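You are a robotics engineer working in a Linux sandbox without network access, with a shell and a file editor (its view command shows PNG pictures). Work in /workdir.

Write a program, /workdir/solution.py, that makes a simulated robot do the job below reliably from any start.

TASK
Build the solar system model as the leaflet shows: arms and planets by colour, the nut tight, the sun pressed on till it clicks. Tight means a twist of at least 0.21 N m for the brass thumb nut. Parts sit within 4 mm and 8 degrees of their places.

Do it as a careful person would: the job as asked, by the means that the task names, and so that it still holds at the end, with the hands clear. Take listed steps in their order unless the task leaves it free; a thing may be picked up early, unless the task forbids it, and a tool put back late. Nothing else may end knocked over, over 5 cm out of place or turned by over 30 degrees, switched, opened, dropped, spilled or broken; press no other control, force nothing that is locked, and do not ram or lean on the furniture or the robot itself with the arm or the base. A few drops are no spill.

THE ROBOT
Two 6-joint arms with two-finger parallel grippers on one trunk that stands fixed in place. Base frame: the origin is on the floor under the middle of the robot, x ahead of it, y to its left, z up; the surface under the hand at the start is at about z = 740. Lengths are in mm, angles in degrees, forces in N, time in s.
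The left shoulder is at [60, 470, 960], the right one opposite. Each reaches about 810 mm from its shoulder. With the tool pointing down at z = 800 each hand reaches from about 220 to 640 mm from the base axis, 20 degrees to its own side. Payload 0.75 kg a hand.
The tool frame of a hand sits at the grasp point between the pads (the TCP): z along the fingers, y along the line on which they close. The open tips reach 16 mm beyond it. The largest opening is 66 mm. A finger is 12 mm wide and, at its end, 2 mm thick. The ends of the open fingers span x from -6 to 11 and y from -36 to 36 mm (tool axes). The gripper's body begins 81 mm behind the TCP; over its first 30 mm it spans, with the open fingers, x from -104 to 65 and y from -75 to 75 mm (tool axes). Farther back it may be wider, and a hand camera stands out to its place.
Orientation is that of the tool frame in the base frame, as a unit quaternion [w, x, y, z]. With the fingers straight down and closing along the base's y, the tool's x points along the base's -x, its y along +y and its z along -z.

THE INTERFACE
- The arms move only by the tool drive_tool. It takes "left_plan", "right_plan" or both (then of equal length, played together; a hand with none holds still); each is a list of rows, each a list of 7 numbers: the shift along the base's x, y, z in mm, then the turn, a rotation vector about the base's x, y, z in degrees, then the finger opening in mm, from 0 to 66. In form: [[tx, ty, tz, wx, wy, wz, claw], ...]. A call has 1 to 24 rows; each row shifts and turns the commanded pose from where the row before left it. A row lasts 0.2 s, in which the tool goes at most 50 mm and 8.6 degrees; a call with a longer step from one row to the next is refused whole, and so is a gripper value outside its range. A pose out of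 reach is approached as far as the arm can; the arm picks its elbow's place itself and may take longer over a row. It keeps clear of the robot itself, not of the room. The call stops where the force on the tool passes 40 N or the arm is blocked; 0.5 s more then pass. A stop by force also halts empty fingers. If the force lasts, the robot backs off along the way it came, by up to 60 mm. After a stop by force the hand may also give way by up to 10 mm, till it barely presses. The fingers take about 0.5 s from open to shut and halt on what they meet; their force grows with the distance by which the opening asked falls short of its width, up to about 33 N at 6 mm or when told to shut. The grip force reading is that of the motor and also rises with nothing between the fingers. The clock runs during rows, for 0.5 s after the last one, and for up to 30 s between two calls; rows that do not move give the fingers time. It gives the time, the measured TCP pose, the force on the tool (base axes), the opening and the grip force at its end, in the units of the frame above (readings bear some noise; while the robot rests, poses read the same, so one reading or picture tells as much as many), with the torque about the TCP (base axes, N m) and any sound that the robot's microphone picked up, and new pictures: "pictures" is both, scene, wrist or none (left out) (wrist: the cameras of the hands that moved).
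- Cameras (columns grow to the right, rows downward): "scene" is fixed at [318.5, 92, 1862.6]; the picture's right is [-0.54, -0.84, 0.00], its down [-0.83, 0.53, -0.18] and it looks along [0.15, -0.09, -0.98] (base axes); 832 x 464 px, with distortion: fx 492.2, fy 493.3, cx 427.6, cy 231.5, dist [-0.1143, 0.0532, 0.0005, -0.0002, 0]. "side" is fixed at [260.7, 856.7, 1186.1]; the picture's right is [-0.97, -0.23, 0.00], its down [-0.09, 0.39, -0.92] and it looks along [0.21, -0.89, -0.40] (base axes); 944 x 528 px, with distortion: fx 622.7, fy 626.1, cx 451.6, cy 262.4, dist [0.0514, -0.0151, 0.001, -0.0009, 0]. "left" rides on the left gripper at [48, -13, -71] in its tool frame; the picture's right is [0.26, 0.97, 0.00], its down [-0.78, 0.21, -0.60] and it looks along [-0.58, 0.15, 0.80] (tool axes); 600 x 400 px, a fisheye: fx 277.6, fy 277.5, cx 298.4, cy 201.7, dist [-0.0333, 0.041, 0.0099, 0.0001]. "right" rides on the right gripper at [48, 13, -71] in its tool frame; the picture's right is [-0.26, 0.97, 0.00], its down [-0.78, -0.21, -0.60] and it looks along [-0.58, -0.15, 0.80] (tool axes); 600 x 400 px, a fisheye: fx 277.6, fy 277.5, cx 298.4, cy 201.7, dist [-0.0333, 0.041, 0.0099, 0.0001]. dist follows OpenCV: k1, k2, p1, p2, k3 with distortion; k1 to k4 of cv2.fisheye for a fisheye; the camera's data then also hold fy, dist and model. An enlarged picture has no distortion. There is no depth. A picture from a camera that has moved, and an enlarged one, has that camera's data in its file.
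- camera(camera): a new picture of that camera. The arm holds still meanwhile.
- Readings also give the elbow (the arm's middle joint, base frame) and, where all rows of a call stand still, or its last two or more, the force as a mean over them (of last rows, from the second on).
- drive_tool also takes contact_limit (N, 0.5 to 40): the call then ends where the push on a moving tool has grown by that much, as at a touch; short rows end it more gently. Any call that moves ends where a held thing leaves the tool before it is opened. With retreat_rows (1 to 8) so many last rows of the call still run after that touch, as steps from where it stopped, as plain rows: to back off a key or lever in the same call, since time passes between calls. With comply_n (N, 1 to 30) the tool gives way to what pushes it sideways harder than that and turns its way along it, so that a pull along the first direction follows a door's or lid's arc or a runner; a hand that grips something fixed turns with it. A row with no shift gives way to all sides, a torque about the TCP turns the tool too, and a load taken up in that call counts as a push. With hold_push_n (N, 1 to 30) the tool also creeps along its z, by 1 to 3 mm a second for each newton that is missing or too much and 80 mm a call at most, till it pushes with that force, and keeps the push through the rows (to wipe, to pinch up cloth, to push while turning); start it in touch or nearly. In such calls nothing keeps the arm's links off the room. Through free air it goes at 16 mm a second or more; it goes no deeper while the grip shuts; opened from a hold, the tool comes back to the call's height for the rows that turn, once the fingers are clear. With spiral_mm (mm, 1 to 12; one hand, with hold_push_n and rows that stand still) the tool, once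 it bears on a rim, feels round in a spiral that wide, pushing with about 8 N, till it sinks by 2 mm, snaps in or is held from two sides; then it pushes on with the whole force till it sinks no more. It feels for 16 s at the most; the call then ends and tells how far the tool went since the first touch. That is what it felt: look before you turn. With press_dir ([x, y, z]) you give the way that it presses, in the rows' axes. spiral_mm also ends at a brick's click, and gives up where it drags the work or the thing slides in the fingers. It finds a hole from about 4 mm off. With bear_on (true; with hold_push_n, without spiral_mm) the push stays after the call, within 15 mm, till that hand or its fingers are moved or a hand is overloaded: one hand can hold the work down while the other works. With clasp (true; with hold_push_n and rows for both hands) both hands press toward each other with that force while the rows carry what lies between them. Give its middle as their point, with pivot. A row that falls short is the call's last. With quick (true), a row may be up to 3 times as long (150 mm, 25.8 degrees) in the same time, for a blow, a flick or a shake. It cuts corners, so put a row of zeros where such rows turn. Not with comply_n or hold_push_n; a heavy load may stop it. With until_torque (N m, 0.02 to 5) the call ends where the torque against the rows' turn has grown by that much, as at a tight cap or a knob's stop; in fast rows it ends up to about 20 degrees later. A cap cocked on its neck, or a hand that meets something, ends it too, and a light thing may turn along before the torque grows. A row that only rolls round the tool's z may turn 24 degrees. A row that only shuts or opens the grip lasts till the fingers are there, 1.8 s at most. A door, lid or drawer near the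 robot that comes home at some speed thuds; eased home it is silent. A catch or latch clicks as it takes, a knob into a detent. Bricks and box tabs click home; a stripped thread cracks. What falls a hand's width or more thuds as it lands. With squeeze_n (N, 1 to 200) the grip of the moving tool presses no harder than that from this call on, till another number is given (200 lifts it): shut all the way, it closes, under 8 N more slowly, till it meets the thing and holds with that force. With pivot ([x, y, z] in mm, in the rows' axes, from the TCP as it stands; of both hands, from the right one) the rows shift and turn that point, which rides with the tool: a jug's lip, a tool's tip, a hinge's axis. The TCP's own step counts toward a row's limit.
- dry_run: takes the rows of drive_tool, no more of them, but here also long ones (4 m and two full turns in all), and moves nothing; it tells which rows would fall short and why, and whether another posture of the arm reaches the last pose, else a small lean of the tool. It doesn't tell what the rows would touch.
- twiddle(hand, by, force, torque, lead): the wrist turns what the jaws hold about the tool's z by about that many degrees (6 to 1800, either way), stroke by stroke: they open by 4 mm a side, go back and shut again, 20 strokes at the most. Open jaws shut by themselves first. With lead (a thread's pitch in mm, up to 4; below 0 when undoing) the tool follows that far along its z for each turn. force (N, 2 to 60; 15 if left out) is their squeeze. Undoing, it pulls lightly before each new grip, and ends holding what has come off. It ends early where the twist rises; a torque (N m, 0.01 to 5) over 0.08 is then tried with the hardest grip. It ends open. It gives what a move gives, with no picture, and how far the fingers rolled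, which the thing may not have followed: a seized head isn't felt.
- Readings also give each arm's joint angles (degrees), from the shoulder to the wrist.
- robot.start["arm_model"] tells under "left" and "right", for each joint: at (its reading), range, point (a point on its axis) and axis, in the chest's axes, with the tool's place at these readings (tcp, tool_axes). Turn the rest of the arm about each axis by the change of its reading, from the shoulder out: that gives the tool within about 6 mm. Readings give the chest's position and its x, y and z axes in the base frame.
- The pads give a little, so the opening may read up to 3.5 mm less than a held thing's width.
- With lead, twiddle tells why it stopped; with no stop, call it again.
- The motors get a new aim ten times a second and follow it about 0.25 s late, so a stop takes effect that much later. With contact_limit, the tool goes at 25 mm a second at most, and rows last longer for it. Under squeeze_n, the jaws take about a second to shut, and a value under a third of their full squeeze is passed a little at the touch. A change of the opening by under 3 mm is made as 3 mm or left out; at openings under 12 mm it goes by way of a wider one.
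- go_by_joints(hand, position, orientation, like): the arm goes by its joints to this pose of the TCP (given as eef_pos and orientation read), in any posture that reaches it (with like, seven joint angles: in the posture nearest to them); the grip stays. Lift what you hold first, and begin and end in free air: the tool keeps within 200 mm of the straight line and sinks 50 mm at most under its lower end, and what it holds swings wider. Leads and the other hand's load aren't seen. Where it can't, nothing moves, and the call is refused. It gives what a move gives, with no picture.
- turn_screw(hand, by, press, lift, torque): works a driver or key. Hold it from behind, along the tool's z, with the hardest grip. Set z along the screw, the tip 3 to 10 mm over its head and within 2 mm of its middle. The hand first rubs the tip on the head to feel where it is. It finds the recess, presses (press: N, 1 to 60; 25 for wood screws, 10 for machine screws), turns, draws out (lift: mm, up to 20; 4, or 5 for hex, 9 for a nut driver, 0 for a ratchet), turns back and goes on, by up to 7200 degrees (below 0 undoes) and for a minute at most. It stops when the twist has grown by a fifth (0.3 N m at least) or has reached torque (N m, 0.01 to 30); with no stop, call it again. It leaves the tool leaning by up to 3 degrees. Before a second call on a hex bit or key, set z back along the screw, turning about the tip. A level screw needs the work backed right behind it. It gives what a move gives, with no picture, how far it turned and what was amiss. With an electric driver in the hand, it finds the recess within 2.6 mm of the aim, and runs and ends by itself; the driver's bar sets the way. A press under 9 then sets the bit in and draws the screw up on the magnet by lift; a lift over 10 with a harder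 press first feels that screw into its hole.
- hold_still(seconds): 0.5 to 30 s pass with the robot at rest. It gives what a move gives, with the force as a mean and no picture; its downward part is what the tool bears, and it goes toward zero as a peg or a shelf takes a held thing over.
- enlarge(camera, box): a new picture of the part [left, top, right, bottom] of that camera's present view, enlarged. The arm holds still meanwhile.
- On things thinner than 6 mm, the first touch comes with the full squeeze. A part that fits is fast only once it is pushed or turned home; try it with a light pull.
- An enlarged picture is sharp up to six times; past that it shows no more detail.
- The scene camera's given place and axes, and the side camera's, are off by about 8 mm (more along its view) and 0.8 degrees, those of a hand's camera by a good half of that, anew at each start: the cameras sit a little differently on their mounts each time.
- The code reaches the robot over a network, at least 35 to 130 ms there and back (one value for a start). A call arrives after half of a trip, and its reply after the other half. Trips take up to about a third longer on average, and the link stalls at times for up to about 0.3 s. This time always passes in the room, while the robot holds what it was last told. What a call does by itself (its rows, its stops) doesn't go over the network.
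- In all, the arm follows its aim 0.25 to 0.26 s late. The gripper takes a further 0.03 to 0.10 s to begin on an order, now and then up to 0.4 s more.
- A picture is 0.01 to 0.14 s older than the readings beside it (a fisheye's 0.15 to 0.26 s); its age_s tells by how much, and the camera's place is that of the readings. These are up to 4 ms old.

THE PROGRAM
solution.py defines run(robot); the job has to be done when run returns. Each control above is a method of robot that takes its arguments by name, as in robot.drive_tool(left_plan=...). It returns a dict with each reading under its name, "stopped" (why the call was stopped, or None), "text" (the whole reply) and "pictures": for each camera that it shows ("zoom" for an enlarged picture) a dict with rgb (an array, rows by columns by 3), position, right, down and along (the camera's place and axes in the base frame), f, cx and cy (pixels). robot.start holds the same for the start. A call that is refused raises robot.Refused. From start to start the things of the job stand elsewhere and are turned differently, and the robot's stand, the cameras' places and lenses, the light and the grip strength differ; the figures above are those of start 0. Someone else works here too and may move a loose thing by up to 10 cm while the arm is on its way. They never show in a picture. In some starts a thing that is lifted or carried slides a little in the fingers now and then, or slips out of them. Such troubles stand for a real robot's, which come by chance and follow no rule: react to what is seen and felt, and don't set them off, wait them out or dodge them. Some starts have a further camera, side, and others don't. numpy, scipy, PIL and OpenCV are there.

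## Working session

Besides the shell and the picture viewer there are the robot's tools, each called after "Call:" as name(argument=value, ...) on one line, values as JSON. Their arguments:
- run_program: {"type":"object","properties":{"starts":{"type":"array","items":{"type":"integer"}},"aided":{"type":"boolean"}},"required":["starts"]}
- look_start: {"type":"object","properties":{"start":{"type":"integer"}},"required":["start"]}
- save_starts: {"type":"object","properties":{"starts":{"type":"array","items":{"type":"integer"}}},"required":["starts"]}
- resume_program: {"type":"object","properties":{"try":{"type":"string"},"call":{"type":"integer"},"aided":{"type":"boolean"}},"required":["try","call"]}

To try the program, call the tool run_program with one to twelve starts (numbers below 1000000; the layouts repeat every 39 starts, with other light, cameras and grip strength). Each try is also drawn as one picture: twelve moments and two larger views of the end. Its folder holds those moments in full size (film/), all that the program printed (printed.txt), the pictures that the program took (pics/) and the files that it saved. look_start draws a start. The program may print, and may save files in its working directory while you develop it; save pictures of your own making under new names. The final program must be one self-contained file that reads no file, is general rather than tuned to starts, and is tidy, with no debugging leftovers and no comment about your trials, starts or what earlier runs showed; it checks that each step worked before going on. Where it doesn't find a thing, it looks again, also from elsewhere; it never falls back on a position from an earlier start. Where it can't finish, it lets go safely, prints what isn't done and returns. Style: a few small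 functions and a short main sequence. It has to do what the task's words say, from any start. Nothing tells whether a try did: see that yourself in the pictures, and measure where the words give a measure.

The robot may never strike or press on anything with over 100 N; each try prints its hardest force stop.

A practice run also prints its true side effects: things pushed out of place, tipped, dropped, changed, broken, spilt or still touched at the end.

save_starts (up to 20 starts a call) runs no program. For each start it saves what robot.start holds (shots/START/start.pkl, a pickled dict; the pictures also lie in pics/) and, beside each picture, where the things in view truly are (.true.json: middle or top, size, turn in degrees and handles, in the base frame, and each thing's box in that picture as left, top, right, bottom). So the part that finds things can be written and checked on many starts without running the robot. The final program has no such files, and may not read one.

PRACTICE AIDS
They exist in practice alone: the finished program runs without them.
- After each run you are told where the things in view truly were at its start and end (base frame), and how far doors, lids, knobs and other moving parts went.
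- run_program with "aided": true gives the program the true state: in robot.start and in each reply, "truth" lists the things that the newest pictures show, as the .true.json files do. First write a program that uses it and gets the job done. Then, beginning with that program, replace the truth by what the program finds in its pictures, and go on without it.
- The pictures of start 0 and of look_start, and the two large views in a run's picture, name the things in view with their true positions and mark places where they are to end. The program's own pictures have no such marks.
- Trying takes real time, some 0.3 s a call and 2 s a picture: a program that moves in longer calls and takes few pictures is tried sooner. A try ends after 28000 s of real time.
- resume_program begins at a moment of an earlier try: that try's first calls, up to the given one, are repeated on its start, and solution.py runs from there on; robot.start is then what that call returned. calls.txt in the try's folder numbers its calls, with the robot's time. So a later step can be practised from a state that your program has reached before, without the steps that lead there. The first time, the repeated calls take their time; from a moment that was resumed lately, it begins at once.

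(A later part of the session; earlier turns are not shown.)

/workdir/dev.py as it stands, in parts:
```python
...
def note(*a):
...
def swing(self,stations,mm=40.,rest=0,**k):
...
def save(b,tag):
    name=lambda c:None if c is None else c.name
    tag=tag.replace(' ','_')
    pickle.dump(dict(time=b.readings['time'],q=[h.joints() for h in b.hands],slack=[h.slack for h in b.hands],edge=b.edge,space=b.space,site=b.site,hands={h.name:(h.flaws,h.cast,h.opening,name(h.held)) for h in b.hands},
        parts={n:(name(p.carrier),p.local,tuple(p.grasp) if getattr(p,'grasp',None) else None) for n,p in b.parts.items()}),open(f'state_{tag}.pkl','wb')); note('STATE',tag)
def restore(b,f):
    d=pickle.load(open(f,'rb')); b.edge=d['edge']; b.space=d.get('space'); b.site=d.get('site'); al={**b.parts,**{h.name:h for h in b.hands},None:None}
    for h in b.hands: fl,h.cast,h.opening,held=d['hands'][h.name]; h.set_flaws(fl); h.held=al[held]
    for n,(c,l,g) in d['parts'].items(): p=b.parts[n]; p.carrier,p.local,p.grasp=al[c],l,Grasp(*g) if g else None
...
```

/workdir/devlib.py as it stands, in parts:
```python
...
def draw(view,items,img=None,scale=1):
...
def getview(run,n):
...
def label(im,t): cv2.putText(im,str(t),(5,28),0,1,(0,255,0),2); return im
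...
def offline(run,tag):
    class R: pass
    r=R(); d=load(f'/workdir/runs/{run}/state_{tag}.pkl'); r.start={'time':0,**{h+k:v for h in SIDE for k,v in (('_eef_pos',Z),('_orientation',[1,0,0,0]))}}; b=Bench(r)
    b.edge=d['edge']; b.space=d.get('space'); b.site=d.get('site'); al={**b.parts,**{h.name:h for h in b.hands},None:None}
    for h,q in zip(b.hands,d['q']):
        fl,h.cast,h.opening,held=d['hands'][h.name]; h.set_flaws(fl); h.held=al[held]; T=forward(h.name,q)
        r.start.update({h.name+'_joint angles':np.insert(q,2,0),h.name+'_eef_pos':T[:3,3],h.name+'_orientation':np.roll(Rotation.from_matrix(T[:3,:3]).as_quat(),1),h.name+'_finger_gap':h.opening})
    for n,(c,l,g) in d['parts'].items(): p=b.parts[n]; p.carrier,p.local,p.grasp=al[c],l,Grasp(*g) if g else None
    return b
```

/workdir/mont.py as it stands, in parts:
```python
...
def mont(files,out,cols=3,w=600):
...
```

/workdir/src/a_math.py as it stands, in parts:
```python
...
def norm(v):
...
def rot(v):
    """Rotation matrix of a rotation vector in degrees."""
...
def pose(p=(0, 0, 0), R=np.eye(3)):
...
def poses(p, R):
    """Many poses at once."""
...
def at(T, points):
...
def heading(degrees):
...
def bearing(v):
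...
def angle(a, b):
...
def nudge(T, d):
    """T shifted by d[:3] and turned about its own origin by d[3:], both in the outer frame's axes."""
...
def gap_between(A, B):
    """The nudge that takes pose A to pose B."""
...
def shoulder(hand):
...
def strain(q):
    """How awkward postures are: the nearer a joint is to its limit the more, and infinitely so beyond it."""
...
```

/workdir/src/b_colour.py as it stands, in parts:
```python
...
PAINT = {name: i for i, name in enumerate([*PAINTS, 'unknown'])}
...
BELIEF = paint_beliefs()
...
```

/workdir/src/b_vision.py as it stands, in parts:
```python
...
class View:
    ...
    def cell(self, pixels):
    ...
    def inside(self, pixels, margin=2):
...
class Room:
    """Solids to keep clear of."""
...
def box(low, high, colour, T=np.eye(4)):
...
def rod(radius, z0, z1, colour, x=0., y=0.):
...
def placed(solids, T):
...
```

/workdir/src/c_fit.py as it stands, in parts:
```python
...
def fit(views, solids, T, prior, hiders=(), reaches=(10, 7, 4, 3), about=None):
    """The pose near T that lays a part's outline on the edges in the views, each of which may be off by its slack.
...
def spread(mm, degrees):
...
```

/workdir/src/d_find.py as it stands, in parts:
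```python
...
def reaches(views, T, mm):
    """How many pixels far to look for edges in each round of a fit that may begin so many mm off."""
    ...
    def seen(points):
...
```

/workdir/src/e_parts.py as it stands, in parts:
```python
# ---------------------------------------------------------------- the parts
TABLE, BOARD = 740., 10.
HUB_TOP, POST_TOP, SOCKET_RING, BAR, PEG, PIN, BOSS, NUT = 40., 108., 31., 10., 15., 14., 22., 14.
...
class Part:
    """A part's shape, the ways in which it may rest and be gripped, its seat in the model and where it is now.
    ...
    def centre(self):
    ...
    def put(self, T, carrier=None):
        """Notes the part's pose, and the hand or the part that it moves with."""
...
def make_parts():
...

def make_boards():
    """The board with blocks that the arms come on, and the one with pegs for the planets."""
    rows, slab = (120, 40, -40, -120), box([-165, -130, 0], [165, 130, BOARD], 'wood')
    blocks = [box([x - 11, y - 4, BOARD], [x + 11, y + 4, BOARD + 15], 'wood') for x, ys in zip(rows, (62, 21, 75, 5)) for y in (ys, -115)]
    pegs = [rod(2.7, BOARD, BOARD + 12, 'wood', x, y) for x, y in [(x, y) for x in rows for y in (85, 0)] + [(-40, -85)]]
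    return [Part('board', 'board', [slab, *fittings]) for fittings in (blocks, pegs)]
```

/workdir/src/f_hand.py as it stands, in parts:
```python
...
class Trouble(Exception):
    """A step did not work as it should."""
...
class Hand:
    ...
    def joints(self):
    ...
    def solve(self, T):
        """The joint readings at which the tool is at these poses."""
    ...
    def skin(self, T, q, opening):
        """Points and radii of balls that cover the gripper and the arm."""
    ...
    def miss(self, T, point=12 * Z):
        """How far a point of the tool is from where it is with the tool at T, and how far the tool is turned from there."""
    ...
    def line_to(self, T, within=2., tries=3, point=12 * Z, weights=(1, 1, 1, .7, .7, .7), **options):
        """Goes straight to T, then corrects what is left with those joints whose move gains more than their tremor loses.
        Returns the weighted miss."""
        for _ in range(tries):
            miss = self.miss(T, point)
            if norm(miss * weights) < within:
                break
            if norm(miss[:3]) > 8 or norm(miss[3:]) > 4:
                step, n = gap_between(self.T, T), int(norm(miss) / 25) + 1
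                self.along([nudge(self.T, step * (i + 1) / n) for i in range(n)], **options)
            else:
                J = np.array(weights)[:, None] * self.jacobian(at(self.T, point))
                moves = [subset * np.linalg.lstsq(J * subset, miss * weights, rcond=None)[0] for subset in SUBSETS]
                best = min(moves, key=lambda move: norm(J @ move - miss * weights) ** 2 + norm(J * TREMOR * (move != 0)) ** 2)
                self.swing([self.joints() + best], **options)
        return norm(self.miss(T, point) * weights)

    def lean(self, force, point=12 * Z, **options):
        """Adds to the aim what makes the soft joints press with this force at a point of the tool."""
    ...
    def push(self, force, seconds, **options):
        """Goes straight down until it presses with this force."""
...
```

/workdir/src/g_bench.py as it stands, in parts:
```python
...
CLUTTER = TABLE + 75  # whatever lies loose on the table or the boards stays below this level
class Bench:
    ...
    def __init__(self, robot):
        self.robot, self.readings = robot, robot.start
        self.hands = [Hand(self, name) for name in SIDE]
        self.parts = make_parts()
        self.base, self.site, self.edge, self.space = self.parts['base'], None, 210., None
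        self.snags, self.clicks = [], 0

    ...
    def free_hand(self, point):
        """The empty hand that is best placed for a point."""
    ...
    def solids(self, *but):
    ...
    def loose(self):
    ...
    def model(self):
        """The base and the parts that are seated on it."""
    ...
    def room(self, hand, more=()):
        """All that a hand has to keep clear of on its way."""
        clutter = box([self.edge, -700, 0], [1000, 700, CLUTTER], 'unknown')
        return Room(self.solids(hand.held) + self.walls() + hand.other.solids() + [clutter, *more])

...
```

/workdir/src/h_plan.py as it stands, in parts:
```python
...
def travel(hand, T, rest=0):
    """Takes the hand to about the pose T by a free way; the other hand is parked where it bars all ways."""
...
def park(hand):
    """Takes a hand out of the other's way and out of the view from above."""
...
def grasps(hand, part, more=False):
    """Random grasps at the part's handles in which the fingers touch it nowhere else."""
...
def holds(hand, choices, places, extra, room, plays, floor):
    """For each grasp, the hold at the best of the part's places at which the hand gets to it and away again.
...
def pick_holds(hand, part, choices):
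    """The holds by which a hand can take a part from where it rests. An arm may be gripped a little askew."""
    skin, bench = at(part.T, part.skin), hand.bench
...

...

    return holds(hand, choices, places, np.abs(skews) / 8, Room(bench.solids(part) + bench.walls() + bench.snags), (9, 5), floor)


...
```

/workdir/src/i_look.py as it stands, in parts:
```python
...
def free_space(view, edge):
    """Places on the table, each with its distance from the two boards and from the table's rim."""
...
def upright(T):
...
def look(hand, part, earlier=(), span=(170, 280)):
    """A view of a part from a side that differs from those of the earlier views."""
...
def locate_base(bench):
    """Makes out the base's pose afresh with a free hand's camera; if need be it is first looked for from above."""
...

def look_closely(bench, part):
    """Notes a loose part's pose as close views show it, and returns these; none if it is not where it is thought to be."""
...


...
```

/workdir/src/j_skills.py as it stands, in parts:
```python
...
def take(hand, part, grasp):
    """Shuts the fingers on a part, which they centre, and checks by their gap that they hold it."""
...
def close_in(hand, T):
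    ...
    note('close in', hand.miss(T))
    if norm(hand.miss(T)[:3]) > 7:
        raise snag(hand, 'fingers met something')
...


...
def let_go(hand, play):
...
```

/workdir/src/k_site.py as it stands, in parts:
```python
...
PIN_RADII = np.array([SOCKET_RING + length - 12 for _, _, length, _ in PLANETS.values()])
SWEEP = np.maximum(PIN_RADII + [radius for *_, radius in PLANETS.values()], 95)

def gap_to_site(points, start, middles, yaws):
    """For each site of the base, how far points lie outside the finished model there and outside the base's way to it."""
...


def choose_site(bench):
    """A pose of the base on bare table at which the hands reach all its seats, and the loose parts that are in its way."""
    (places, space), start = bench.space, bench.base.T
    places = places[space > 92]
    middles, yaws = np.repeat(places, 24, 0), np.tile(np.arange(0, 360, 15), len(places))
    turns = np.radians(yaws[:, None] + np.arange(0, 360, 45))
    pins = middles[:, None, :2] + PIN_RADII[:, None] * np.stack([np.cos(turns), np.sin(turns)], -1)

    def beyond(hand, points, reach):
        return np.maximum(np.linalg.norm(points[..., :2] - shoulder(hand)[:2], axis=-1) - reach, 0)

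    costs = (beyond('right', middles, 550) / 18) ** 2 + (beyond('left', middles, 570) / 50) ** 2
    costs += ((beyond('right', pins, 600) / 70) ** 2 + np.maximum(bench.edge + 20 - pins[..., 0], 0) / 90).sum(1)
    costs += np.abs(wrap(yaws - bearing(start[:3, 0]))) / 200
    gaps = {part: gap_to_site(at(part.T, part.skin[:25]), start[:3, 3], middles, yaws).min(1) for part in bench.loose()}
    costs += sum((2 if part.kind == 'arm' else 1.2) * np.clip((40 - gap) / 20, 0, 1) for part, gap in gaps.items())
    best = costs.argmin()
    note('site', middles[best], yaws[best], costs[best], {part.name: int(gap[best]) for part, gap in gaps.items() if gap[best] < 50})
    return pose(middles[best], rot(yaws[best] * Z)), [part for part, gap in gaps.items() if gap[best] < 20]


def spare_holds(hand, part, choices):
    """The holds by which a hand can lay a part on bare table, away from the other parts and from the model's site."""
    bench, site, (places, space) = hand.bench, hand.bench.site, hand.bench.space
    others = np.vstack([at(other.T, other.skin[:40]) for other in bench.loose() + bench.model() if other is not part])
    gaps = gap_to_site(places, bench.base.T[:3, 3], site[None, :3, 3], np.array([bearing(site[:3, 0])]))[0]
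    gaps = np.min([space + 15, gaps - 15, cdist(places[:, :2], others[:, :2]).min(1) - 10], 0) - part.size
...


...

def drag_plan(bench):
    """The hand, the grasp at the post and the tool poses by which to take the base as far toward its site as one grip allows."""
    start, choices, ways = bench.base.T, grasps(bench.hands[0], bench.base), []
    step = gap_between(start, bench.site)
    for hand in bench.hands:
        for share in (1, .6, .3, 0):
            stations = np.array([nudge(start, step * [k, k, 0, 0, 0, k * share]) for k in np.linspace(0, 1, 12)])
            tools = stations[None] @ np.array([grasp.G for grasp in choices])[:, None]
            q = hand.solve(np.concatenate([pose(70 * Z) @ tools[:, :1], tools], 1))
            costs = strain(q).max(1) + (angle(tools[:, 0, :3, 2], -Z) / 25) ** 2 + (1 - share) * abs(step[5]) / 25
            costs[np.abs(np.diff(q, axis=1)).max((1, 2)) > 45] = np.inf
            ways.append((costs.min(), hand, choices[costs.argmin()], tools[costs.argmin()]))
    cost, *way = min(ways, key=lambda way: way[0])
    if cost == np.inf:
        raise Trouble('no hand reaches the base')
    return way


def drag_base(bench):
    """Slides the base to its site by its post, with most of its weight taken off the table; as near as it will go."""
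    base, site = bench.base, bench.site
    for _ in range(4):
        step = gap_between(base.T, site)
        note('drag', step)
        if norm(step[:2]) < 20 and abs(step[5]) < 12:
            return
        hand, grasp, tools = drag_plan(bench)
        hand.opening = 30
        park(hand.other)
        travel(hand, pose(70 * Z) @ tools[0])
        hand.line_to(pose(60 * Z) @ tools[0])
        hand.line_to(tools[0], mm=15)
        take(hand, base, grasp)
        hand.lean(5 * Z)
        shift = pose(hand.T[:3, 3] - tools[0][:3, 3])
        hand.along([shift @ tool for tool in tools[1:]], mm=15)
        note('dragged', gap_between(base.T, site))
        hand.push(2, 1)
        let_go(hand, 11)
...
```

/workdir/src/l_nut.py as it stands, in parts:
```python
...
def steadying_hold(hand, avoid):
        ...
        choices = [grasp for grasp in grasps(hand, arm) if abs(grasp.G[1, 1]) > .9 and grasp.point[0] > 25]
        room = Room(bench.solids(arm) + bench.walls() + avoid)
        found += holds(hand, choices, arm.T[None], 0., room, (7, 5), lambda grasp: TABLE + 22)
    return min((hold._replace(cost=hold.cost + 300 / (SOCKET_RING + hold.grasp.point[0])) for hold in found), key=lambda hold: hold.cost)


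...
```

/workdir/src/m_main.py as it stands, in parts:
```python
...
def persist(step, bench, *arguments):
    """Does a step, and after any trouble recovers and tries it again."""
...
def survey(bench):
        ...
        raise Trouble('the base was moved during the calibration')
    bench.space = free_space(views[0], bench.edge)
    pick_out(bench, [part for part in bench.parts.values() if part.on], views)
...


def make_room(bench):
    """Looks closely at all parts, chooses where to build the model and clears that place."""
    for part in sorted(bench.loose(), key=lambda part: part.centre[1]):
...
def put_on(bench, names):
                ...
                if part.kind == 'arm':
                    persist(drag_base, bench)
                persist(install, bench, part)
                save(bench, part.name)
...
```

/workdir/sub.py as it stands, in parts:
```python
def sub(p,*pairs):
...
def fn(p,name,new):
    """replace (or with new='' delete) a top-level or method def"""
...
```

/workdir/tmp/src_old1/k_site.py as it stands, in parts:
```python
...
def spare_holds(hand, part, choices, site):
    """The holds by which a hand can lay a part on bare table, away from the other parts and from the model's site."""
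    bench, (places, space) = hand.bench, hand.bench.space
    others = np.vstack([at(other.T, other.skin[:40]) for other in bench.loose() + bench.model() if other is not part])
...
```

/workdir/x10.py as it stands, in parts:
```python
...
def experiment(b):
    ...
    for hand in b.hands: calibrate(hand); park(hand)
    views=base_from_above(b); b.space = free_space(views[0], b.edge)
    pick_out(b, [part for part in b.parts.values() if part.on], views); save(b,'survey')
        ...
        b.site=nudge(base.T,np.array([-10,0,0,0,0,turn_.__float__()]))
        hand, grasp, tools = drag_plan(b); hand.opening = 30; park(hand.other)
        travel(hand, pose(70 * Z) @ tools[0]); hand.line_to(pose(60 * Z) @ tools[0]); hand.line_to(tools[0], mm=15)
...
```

View /workdir/tmp/m.png

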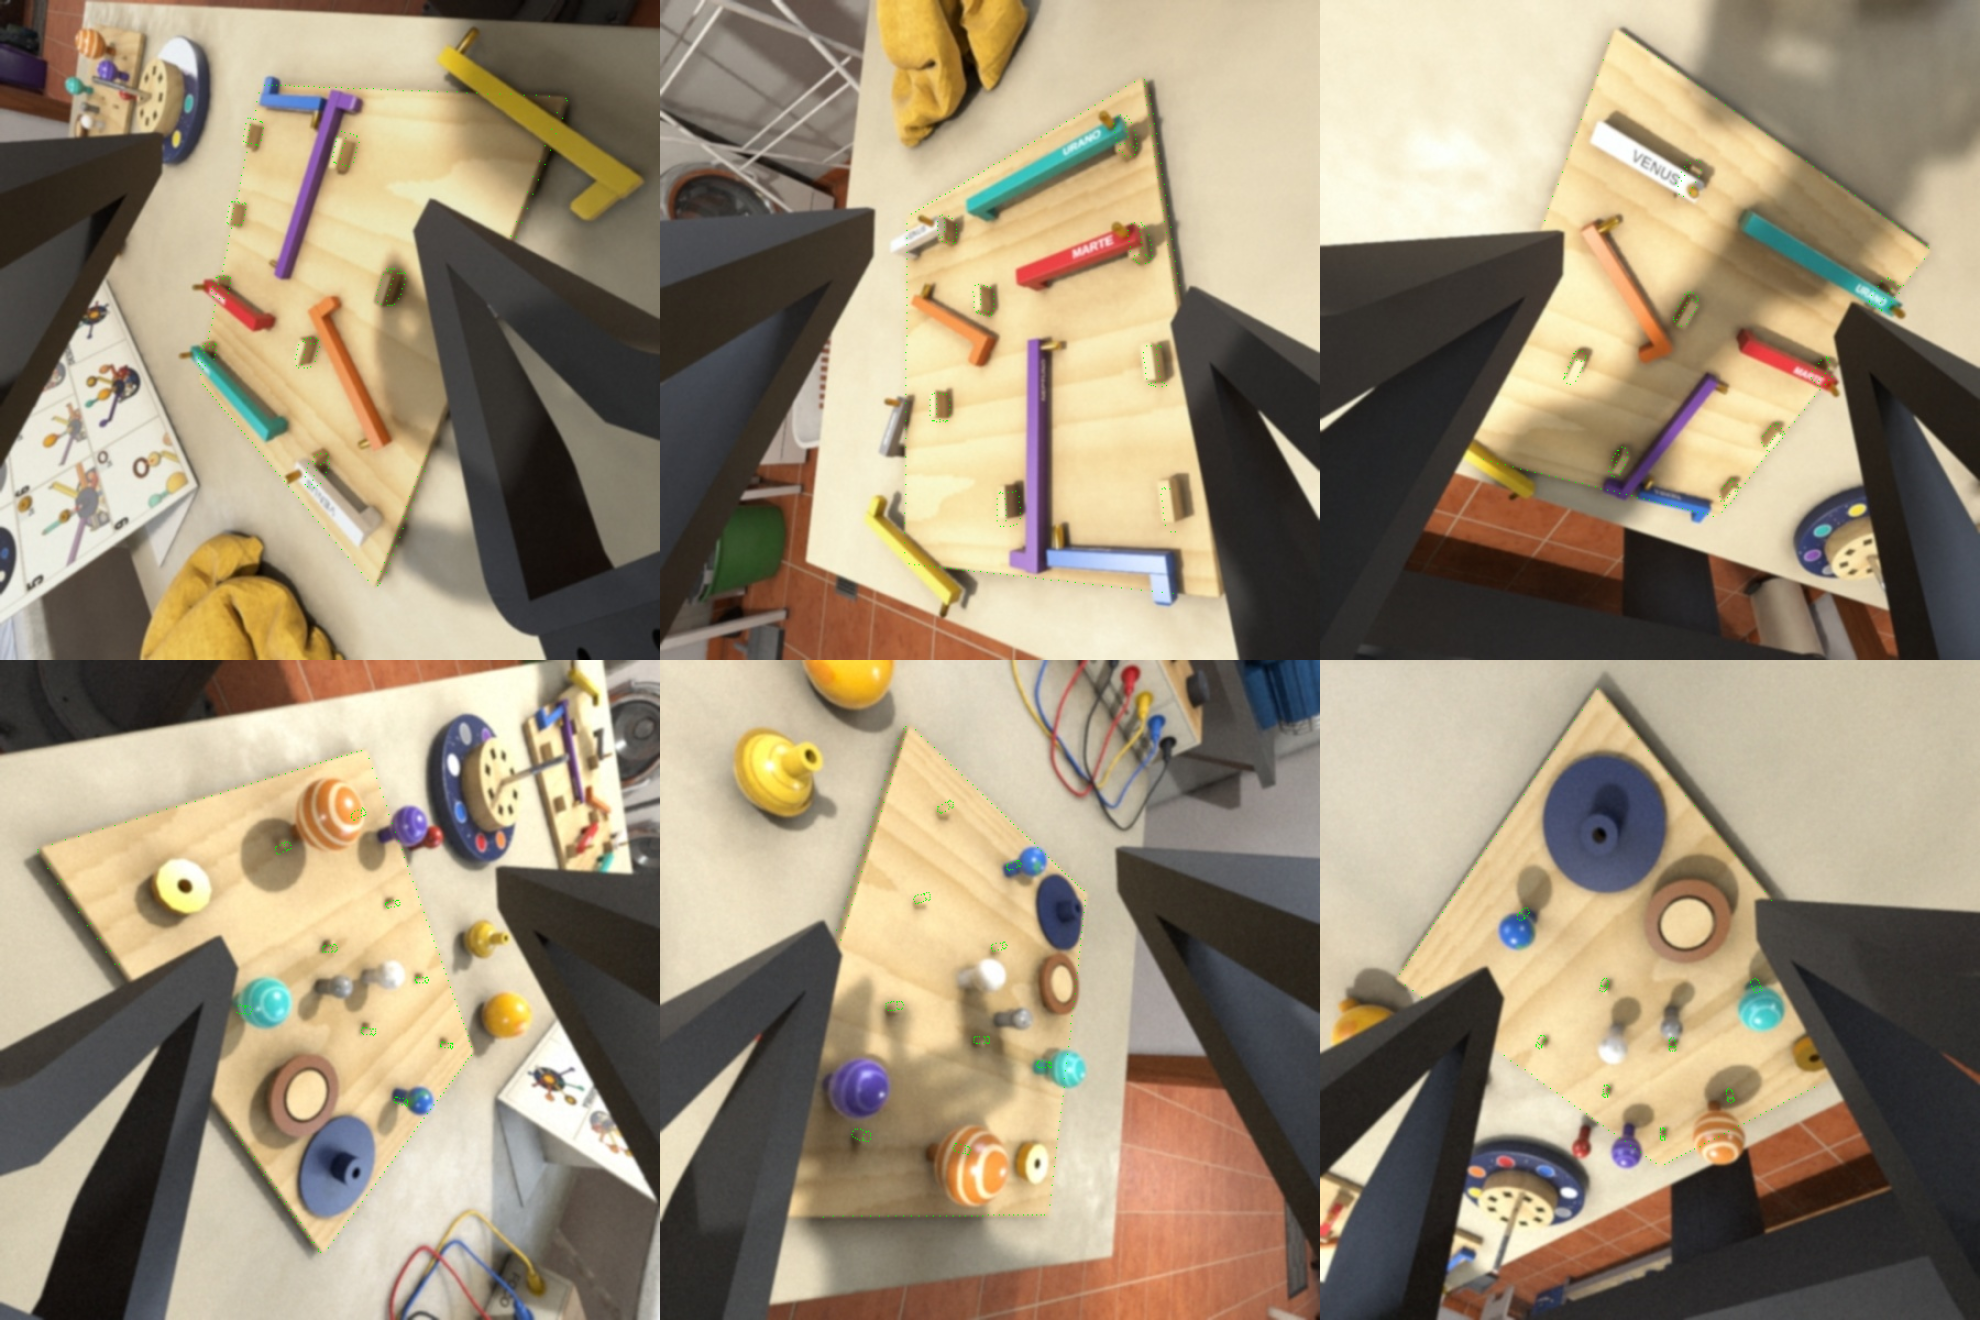

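```bash
cd /workdir && sed -i 's/^TABLE, BOARD = 740., 10./TABLE, BOARD = 740., 8./' src/e_parts.py && cat > tmp/b1.py <<'E'
from devlib import *
ims=[]
for run,ps in (('039_start3',((481.5,358.6,7.59),(482,-275,0))),('039_start7',((480,255,2.86),(492,-400,0))),('039_start12',((474,220,0),(453.8,-395,2.49)))):
    B=make_boards()
    for k,(bd,p,ns) in enumerate(zip(B,ps,((26,27,28),(31,32,33)))):
        vs=[getview(run,n) for n in ns]; P=make_parts()
        hid=[s for n,T in vs[0].parts.items() for s in placed(P[n].solids,T)]
        T=pose([p[0],p[1],TABLE],rot(p[2]*Z))
        T,_,sh,v2=fit(vs,bd.solids[:1],T,spread([8,8,2],[.3,.3,3]),hid,reaches(vs,T,12))
        print(run,k,T[:3,3],bearing(T[:3,0]),sh)
        for n in (ns[-1]+1,ns[-1]+2): ims.append(draw(getview(run,n),[(bd.solids,T,(0,255,0))]))
mont(ims,'tmp/m.png',4,450)
E
./py tmp/b1.py
```

```text
039_start3 0 [479.64 350.74 740.28] 7.8093171267043635 0.48757568077688246
039_start3 1 [ 479.63 -274.64  740.62] 0.6053282005720239 0.5783400294991023
039_start7 0 [480.67 247.3  740.4 ] 2.5825894350285092 0.5782734450270077
039_start7 1 [ 492.27 -389.12  740.76] 0.38833264593598693 0.7030094910089131
039_start12 0 [470.65 216.49 740.66] -0.6051364358312744 0.6253406491698544
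039_start12 1 [ 453.46 -392.76  740.41] 2.3974882706963463 0.6262700434687003
```

View /workdir/tmp/m.png

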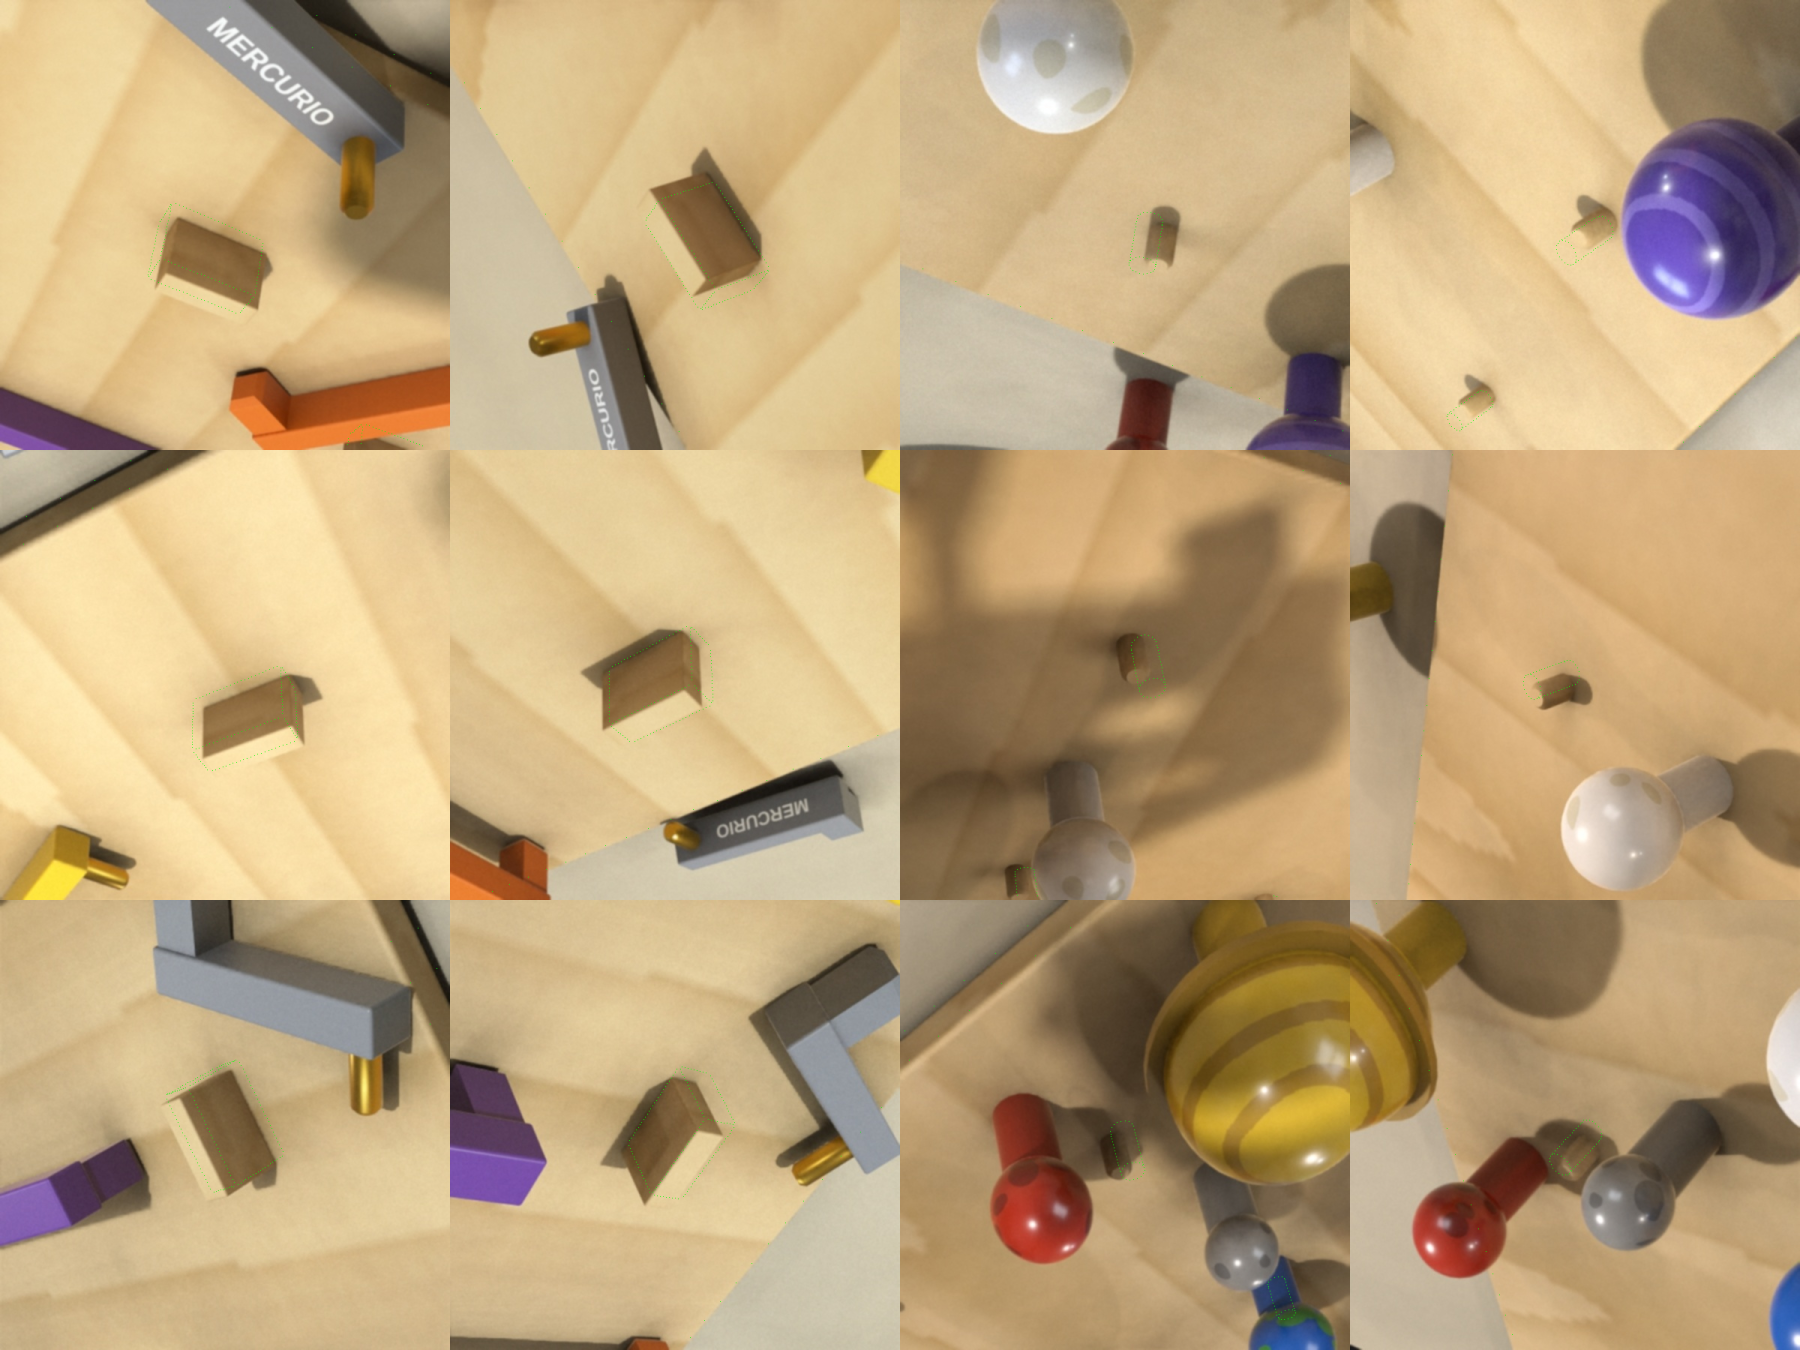

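```bash
cd /workdir && cp -r src src_bak_0415 && cat > tmp/e1.py <<'E'
from sub import *
fn('e_','make_boards','''
def make_boards():
    """The board on the left, with blocks for the arms, and the one on the right, with pegs for the planets; both a little too large."""
    rows, slab = (120, 40, -40, -120), box([-165, -130, 0], [165, 130, BOARD], 'wood')
    blocks = [box([x - 12.5, y - 5, BOARD], [x + 12.5, y + 5, BOARD + 16], 'wood') for x, ys in zip(rows, (62, 21, 75, 5)) for y in (ys, -115)]
    pegs = [rod(4, BOARD, BOARD + 11, 'wood', x, y) for x, y in [(x, y) for x in rows for y in (85, 0)] + [(-40, -85)]]
    return [Part('board', 'board', [slab, *fittings]) for fittings in (blocks, pegs)]
''')
sub('e_',"; both a little too large.",".")
sub('g_',"self.parts = make_parts()","self.parts, self.boards = make_parts(), make_boards()")
fn('g_','walls','''
    def walls(self, level=TABLE):
        """The robot's own stand, the back of the table, where the leaflet leans, and what of the boards rises over a level."""
        boards = [s for board in self.boards if board.local is not None for s in placed(board.solids, board.T)]
        return [box([-300, -700, 0], [155, 700, 840], 'black'),
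                box([0, -700, -50], [300, 700, 280], 'unknown', pose([self.edge + 430, 0, TABLE], rot(30 * Y))),
                *(s for s in boards if s.T[2, 3] + s.half[2] > level + 4)]
''')
sub('g_',"self.solids(hand.held) + self.walls() + hand","self.solids(hand.held) + self.walls(CLUTTER) + hand")
sub('h_',"    return holds(hand, choices, places, np.abs(skews) / 8, Room(bench.solids(part) + bench.walls() + bench.snags), (9, 5), floor)",
"    room = Room(bench.solids(part) + bench.walls(skin[:, 2].min()) + bench.snags)\n    return holds(hand, choices, places, np.abs(skews) / 8, room, (9, 5), floor)",
"+ bench.walls()\n    for i in np.argsort(costs)[:40]","+ bench.walls(CLUTTER)\n    for i in np.argsort(costs)[:40]")
fn('i_','free_space','''
def map_table(bench, view):
    """Notes roughly where the two boards lie, and how far each place of the table is from them and from its rim."""
    places = np.stack(np.meshgrid(bench.edge + np.arange(-5., 440, 10), np.arange(-750., 750, 10), [TABLE]), -1)[:, :, 0]
    pixels = view.pixels(places)
    table, wood = (BELIEF[PAINT[paint], view.cell(pixels)] * view.inside(pixels) for paint in ('table', 'wood'))
    free = np.zeros(table.shape, np.uint8)
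    cv2.fillConvexPoly(free, cv2.convexHull(np.vstack(patches(table > .5))), 1)
    for patch in patches(wood > np.maximum(table, .5)):
        cv2.fillConvexPoly(free, cv2.convexHull(patch), 0)
        middle, _, yaw = cv2.minAreaRect(places[patch[:, 0, 1], patch[:, 0, 0], :2].astype(np.float32))
        bench.boards[int(middle[1] < 0)].put(pose([*middle, TABLE], rot(((yaw + 45) % 90 - 45) * Z)))
    free[:, [0, -1]] = free[[0, -1]] = 0
    bench.space = places.reshape(-1, 3), 10 * cv2.distanceTransform(free, cv2.DIST_L2, 5).ravel() - 5
''')
sub('i_','def map_table(bench, view):','''def patches(mask):
    """The outlines of the large patches of a mask, the largest last."""
    outlines = sorted(cv2.findContours(mask.view(np.uint8), cv2.RETR_EXTERNAL, cv2.CHAIN_APPROX_SIMPLE)[0], key=cv2.contourArea)
    return [line for line in outlines[:-1] if cv2.contourArea(line) > 150] + outlines[-1:]


def map_table(bench, view):''',
'def look_closely(bench, part):','''def locate_board(bench, board):
    """Makes out a board's pose with a hand's camera."""
    hand, views = bench.free_hand(board.centre), []
    for _ in range(3):
        views.append(look(hand, board, views, (330, 430)))
    T, _, share, _ = fit(views, board.solids[:1], board.T, spread([8, 8, 2], [.3, .3, 3]), bench.solids(), reaches(views, board.T, 12))
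    note('board', share, gap_between(board.T, T))
    board.put(upright(T))


def look_closely(bench, part):''')
sub('f_',"""                self.along([nudge(self.T, step * (i + 1) / n) for i in range(n)], **options)
""","""                reply = self.along([nudge(self.T, step * (i + 1) / n) for i in range(n)], **options)
""","""                self.swing([self.joints() + best], **options)
""","""                reply = self.swing([self.joints() + best], **options)
            if reply['stopped'] or 4 < .8 * norm(miss[:3]) < norm(self.miss(T, point)[:3]):
                break
""","""        Returns the weighted miss.""","""        It gives up when something holds the hand back. Returns the weighted miss.""")
sub('j_',"if norm(hand.miss(T)[:3]) > 7:","if norm(hand.miss(T)[:3]) > 7 or hand.miss(T)[:3] @ T[:3, 2] > 4.5:")
fn('k_','gap_to_site','''
def gap_to_site(points, base, middles):
    """For each middle that the base may be slid to, how far points lie outside the finished model there and outside the base's way."""
    offsets, ways = points[:, :2] - middles[:, None, :2], (base[:3, 3] - middles)[:, None, :2]
    turns = np.degrees(np.arctan2(offsets[..., 1], offsets[..., 0])) - bearing(base[:3, 0])
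    along = np.clip((offsets * ways).sum(-1) / ((ways ** 2).sum(-1) + 1), 0, 1)
    beside = np.linalg.norm(offsets - along[..., None] * ways, axis=-1) - 75
    return np.minimum(np.linalg.norm(offsets, axis=-1) - np.interp(turns, np.arange(0, 360, 45), SWEEP, period=360), beside)


def gaps_of_parts(bench, middles):
    return {part: gap_to_site(at(part.T, part.skin[:40]), bench.base.T, middles).min(1) for part in bench.loose()}
''')
fn('k_','choose_site','''
def choose_site(bench):
    """The place on bare table for the base's middle at which the hands reach all its seats and few parts are in the way."""
    (places, space), start = bench.space, bench.base.T
    middles = np.vstack([start[:3, 3], places[space > 92]])
    pins = middles[:, None] + [radius * heading(bearing(start[:3, 0]) + 45 * i) for i, radius in enumerate(PIN_RADII)]

    def beyond(hand, points, reach):
        return np.maximum(np.linalg.norm(points[..., :2] - shoulder(hand)[:2], axis=-1) - reach, 0)

    costs = (beyond('right', middles, 550) / 18) ** 2 + (beyond('left', middles, 570) / 50) ** 2
    costs += ((beyond('right', pins, 600) / 70) ** 2 + np.maximum(bench.edge + 20 - pins[..., 0], 0) / 90).sum(1)
    costs += np.linalg.norm(middles - start[:3, 3], axis=1) / 200
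    costs += sum((2 if part.kind == 'arm' else 1.2) * np.clip((40 - gap) / 20, 0, 1) for part, gap in gaps_of_parts(bench, middles).items())
    note('site', start[:3, 3], bearing(start[:3, 0]), costs[0], middles[costs.argmin()], costs.min())
    return middles[costs.argmin()]


def in_the_way(bench):
    return [part for part, gap in gaps_of_parts(bench, bench.site[None]).items() if gap[0] < 20]
''')
sub('k_',"bench, site, (places, space) = hand.bench, hand.bench.site, hand.bench.space","bench, (places, space) = hand.bench, hand.bench.space",
"gaps = gap_to_site(places, bench.base.T[:3, 3], site[None, :3, 3], np.array([bearing(site[:3, 0])]))[0]","gaps = gap_to_site(places, bench.base.T, bench.site[None])[0]")
fn('k_','drag_plan','''
def drag_plan(bench):
    """The hand, the grasp at the post and the tool poses by which to slide the base to its site."""
    start, choices, ways = bench.base.T, grasps(bench.hands[0], bench.base), []
    stations = poses(np.linspace(start[:3, 3], bench.site, 12), [start[:3, :3]] * 12)
    tools = stations[None] @ np.array([grasp.G for grasp in choices])[:, None]
    for hand in bench.hands:
        q = hand.solve(np.concatenate([pose(70 * Z) @ tools[:, :1], tools], 1))
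        costs = strain(q).max(1) + (angle(tools[:, 0, :3, 2], -Z) / 25) ** 2
        costs[np.abs(np.diff(q, axis=1)).max((1, 2)) > 45] = np.inf
        ways.append((costs.min(), hand, choices[costs.argmin()], tools[costs.argmin()]))
    cost, *way = min(ways, key=lambda way: way[0])
    if cost == np.inf:
        raise Trouble('no hand reaches the base')
    return way
''')
fn('k_','drag_base','''
def drag_base(bench):
    """Slides the base to its site by its post, with some of its weight taken off the table."""
    base, (hand, grasp, tools) = bench.base, drag_plan(bench)
    hand.opening = 30
    park(hand.other)
    travel(hand, pose(70 * Z) @ tools[0])
    hand.line_to(pose(60 * Z) @ tools[0])
    hand.line_to(tools[0], mm=15)
    take(hand, base, grasp)
    hand.lean(5 * Z)
    shift = pose(hand.T[:3, 3] - tools[0][:3, 3])
    hand.along([shift @ tool for tool in tools[1:]], mm=15)
    hand.push(2, 1)
    let_go(hand, 11)
    base.put(upright(base.T))
    hand.line_to(pose(75 * Z) @ hand.T, within=8, tries=2, mm=15)
    locate_base(bench)
    note('dragged', base.T[:3, 3] - bench.site, bearing(base.T[:3, 0]))
''')
sub('m_',"bench.space = free_space(views[0], bench.edge)","map_table(bench, views[0])")
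fn('m_','make_room','''
def take_stock(bench):
    """Looks closely at the boards and at all parts, and chooses where to build the model."""
    for board in bench.boards:
        persist(locate_board, bench, board)
    for part in sorted(bench.loose(), key=lambda part: part.centre[1]):
        persist(locate, bench, part)
    save(bench, 'located')
    bench.site = choose_site(bench)


def make_room(bench):
    """Moves the loose parts out of the model's way, and the base to its site if it is not there."""
    for attempt in range(4):
        for part in in_the_way(bench):
            persist(clear_away, bench, part)
        if norm(bench.base.T[:3, 3] - bench.site) < 25 or attempt == 3:
            break
        persist(drag_base, bench)
''')
sub('m_',"persist(drag_base, bench)\n                persist(install","make_room(bench)\n                persist(install","    make_room(bench)\n    put_on","    take_stock(bench)\n    put_on")
sub('dev.py',"edge=b.edge,","edge=b.edge,boards=[x.local for x in b.boards],","    for h in b.hands: fl,h.cast,h.opening,held=d['hands']","    for x,l in zip(b.boards,d.get('boards',[])): x.local=l\n    for h in b.hands: fl,h.cast,h.opening,held=d['hands']")
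sub('devlib.py',"    for h,q in zip(b.hands,d['q']):","    for x,l in zip(b.boards,d.get('boards',[])): x.local=l\n    for h,q in zip(b.hands,d['q']):")
E
PYTHONPATH=. python3 tmp/e1.py && cat > tmp/b2.py <<'E'
from devlib import *
import re,os
ims=[];seen=set()
for run in sorted(os.listdir('runs'))[::-1]:
    s=run.split('start')[-1]
    if s in seen or not os.path.exists(f'runs/{run}/state_survey.pkl'): continue
    seen.add(s)
    ns=[int(m) for m in re.findall(r'pic (\d+) scene',open(f'runs/{run}/log.txt').read())]
    try: v=getview(run,ns[1]); b=offline(run,'survey')
    except Exception as e: print(run,e); continue
    map_table(b,v); print(run,[(x.T[:2,3].round(),round(bearing(x.T[:3,0]))) for x in b.boards]); choose_site(b); b.site=choose_site(b); print('  ',[p.name for p in in_the_way(b)])
    im=draw(v,[(x.solids,x.T,(0,255,0)) for x in b.boards]+[(b.base.solids[:1],pose(b.site),(0,0,255))]); ims.append(label(im,s))
mont(ims,'tmp/m.png',2,960)
E
./py tmp/b2.py | uniq
```

```text
039_start7 [(array([480., 255.]), 3), (array([ 492., -400.]), 0)]
site [501.65 -16.42 740.  ] -139.02520392188228 40.83815926260806 [367. -50. 740.] 4.905103121974038
   ['mars']
039_start3 [(array([482., 358.]), 7), (array([ 482., -275.]), 0)]
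site [388.85  17.96 740.  ] -171.51876293265545 15.796487006139108 [362. -10. 740.] 7.16294469002424
   ['mercury', 'mars']
039_start12 [(array([474., 220.]), 0), (array([ 454., -395.]), 3)]
site [ 528.35 -118.14  740.  ] -61.1201620711628 24.07228303986397 [364. -50. 740.] 3.838658631519933
   ['neptune']
038_start5 [(array([482., 345.]), 0), (array([ 492., -295.]), 0)]
site [527.51   2.48 740.  ] 150.31818939311216 73.28714460562462 [367. -40. 740.] 8.298474395948823
   ['mercury arm', 'saturn', 'neptune']
038_start34 [(array([459., 304.]), 4), (array([ 444., -340.]), 0)]
site [380.     0.56 740.  ] 140.32992629315345 9.900395785726685 [329. -30. 740.] 2.757437301722027
   []
038_start2 [(array([546., 255.]), 0), (array([ 531., -440.]), 0)]
site [ 473.74 -106.25  740.  ] -156.65444619789807 10.542093700431822 [411. -80. 740.] 5.111989978412339
   []
038_start1 [(array([511., 223.]), 3), (array([ 514., -409.]), -4)]
site [497.49 -76.15 740.  ] -82.39754709623467 18.525621112219984 [387. -50. 740.] 5.558860690986043
   ['earth arm']
010_start0 list index out of range
```

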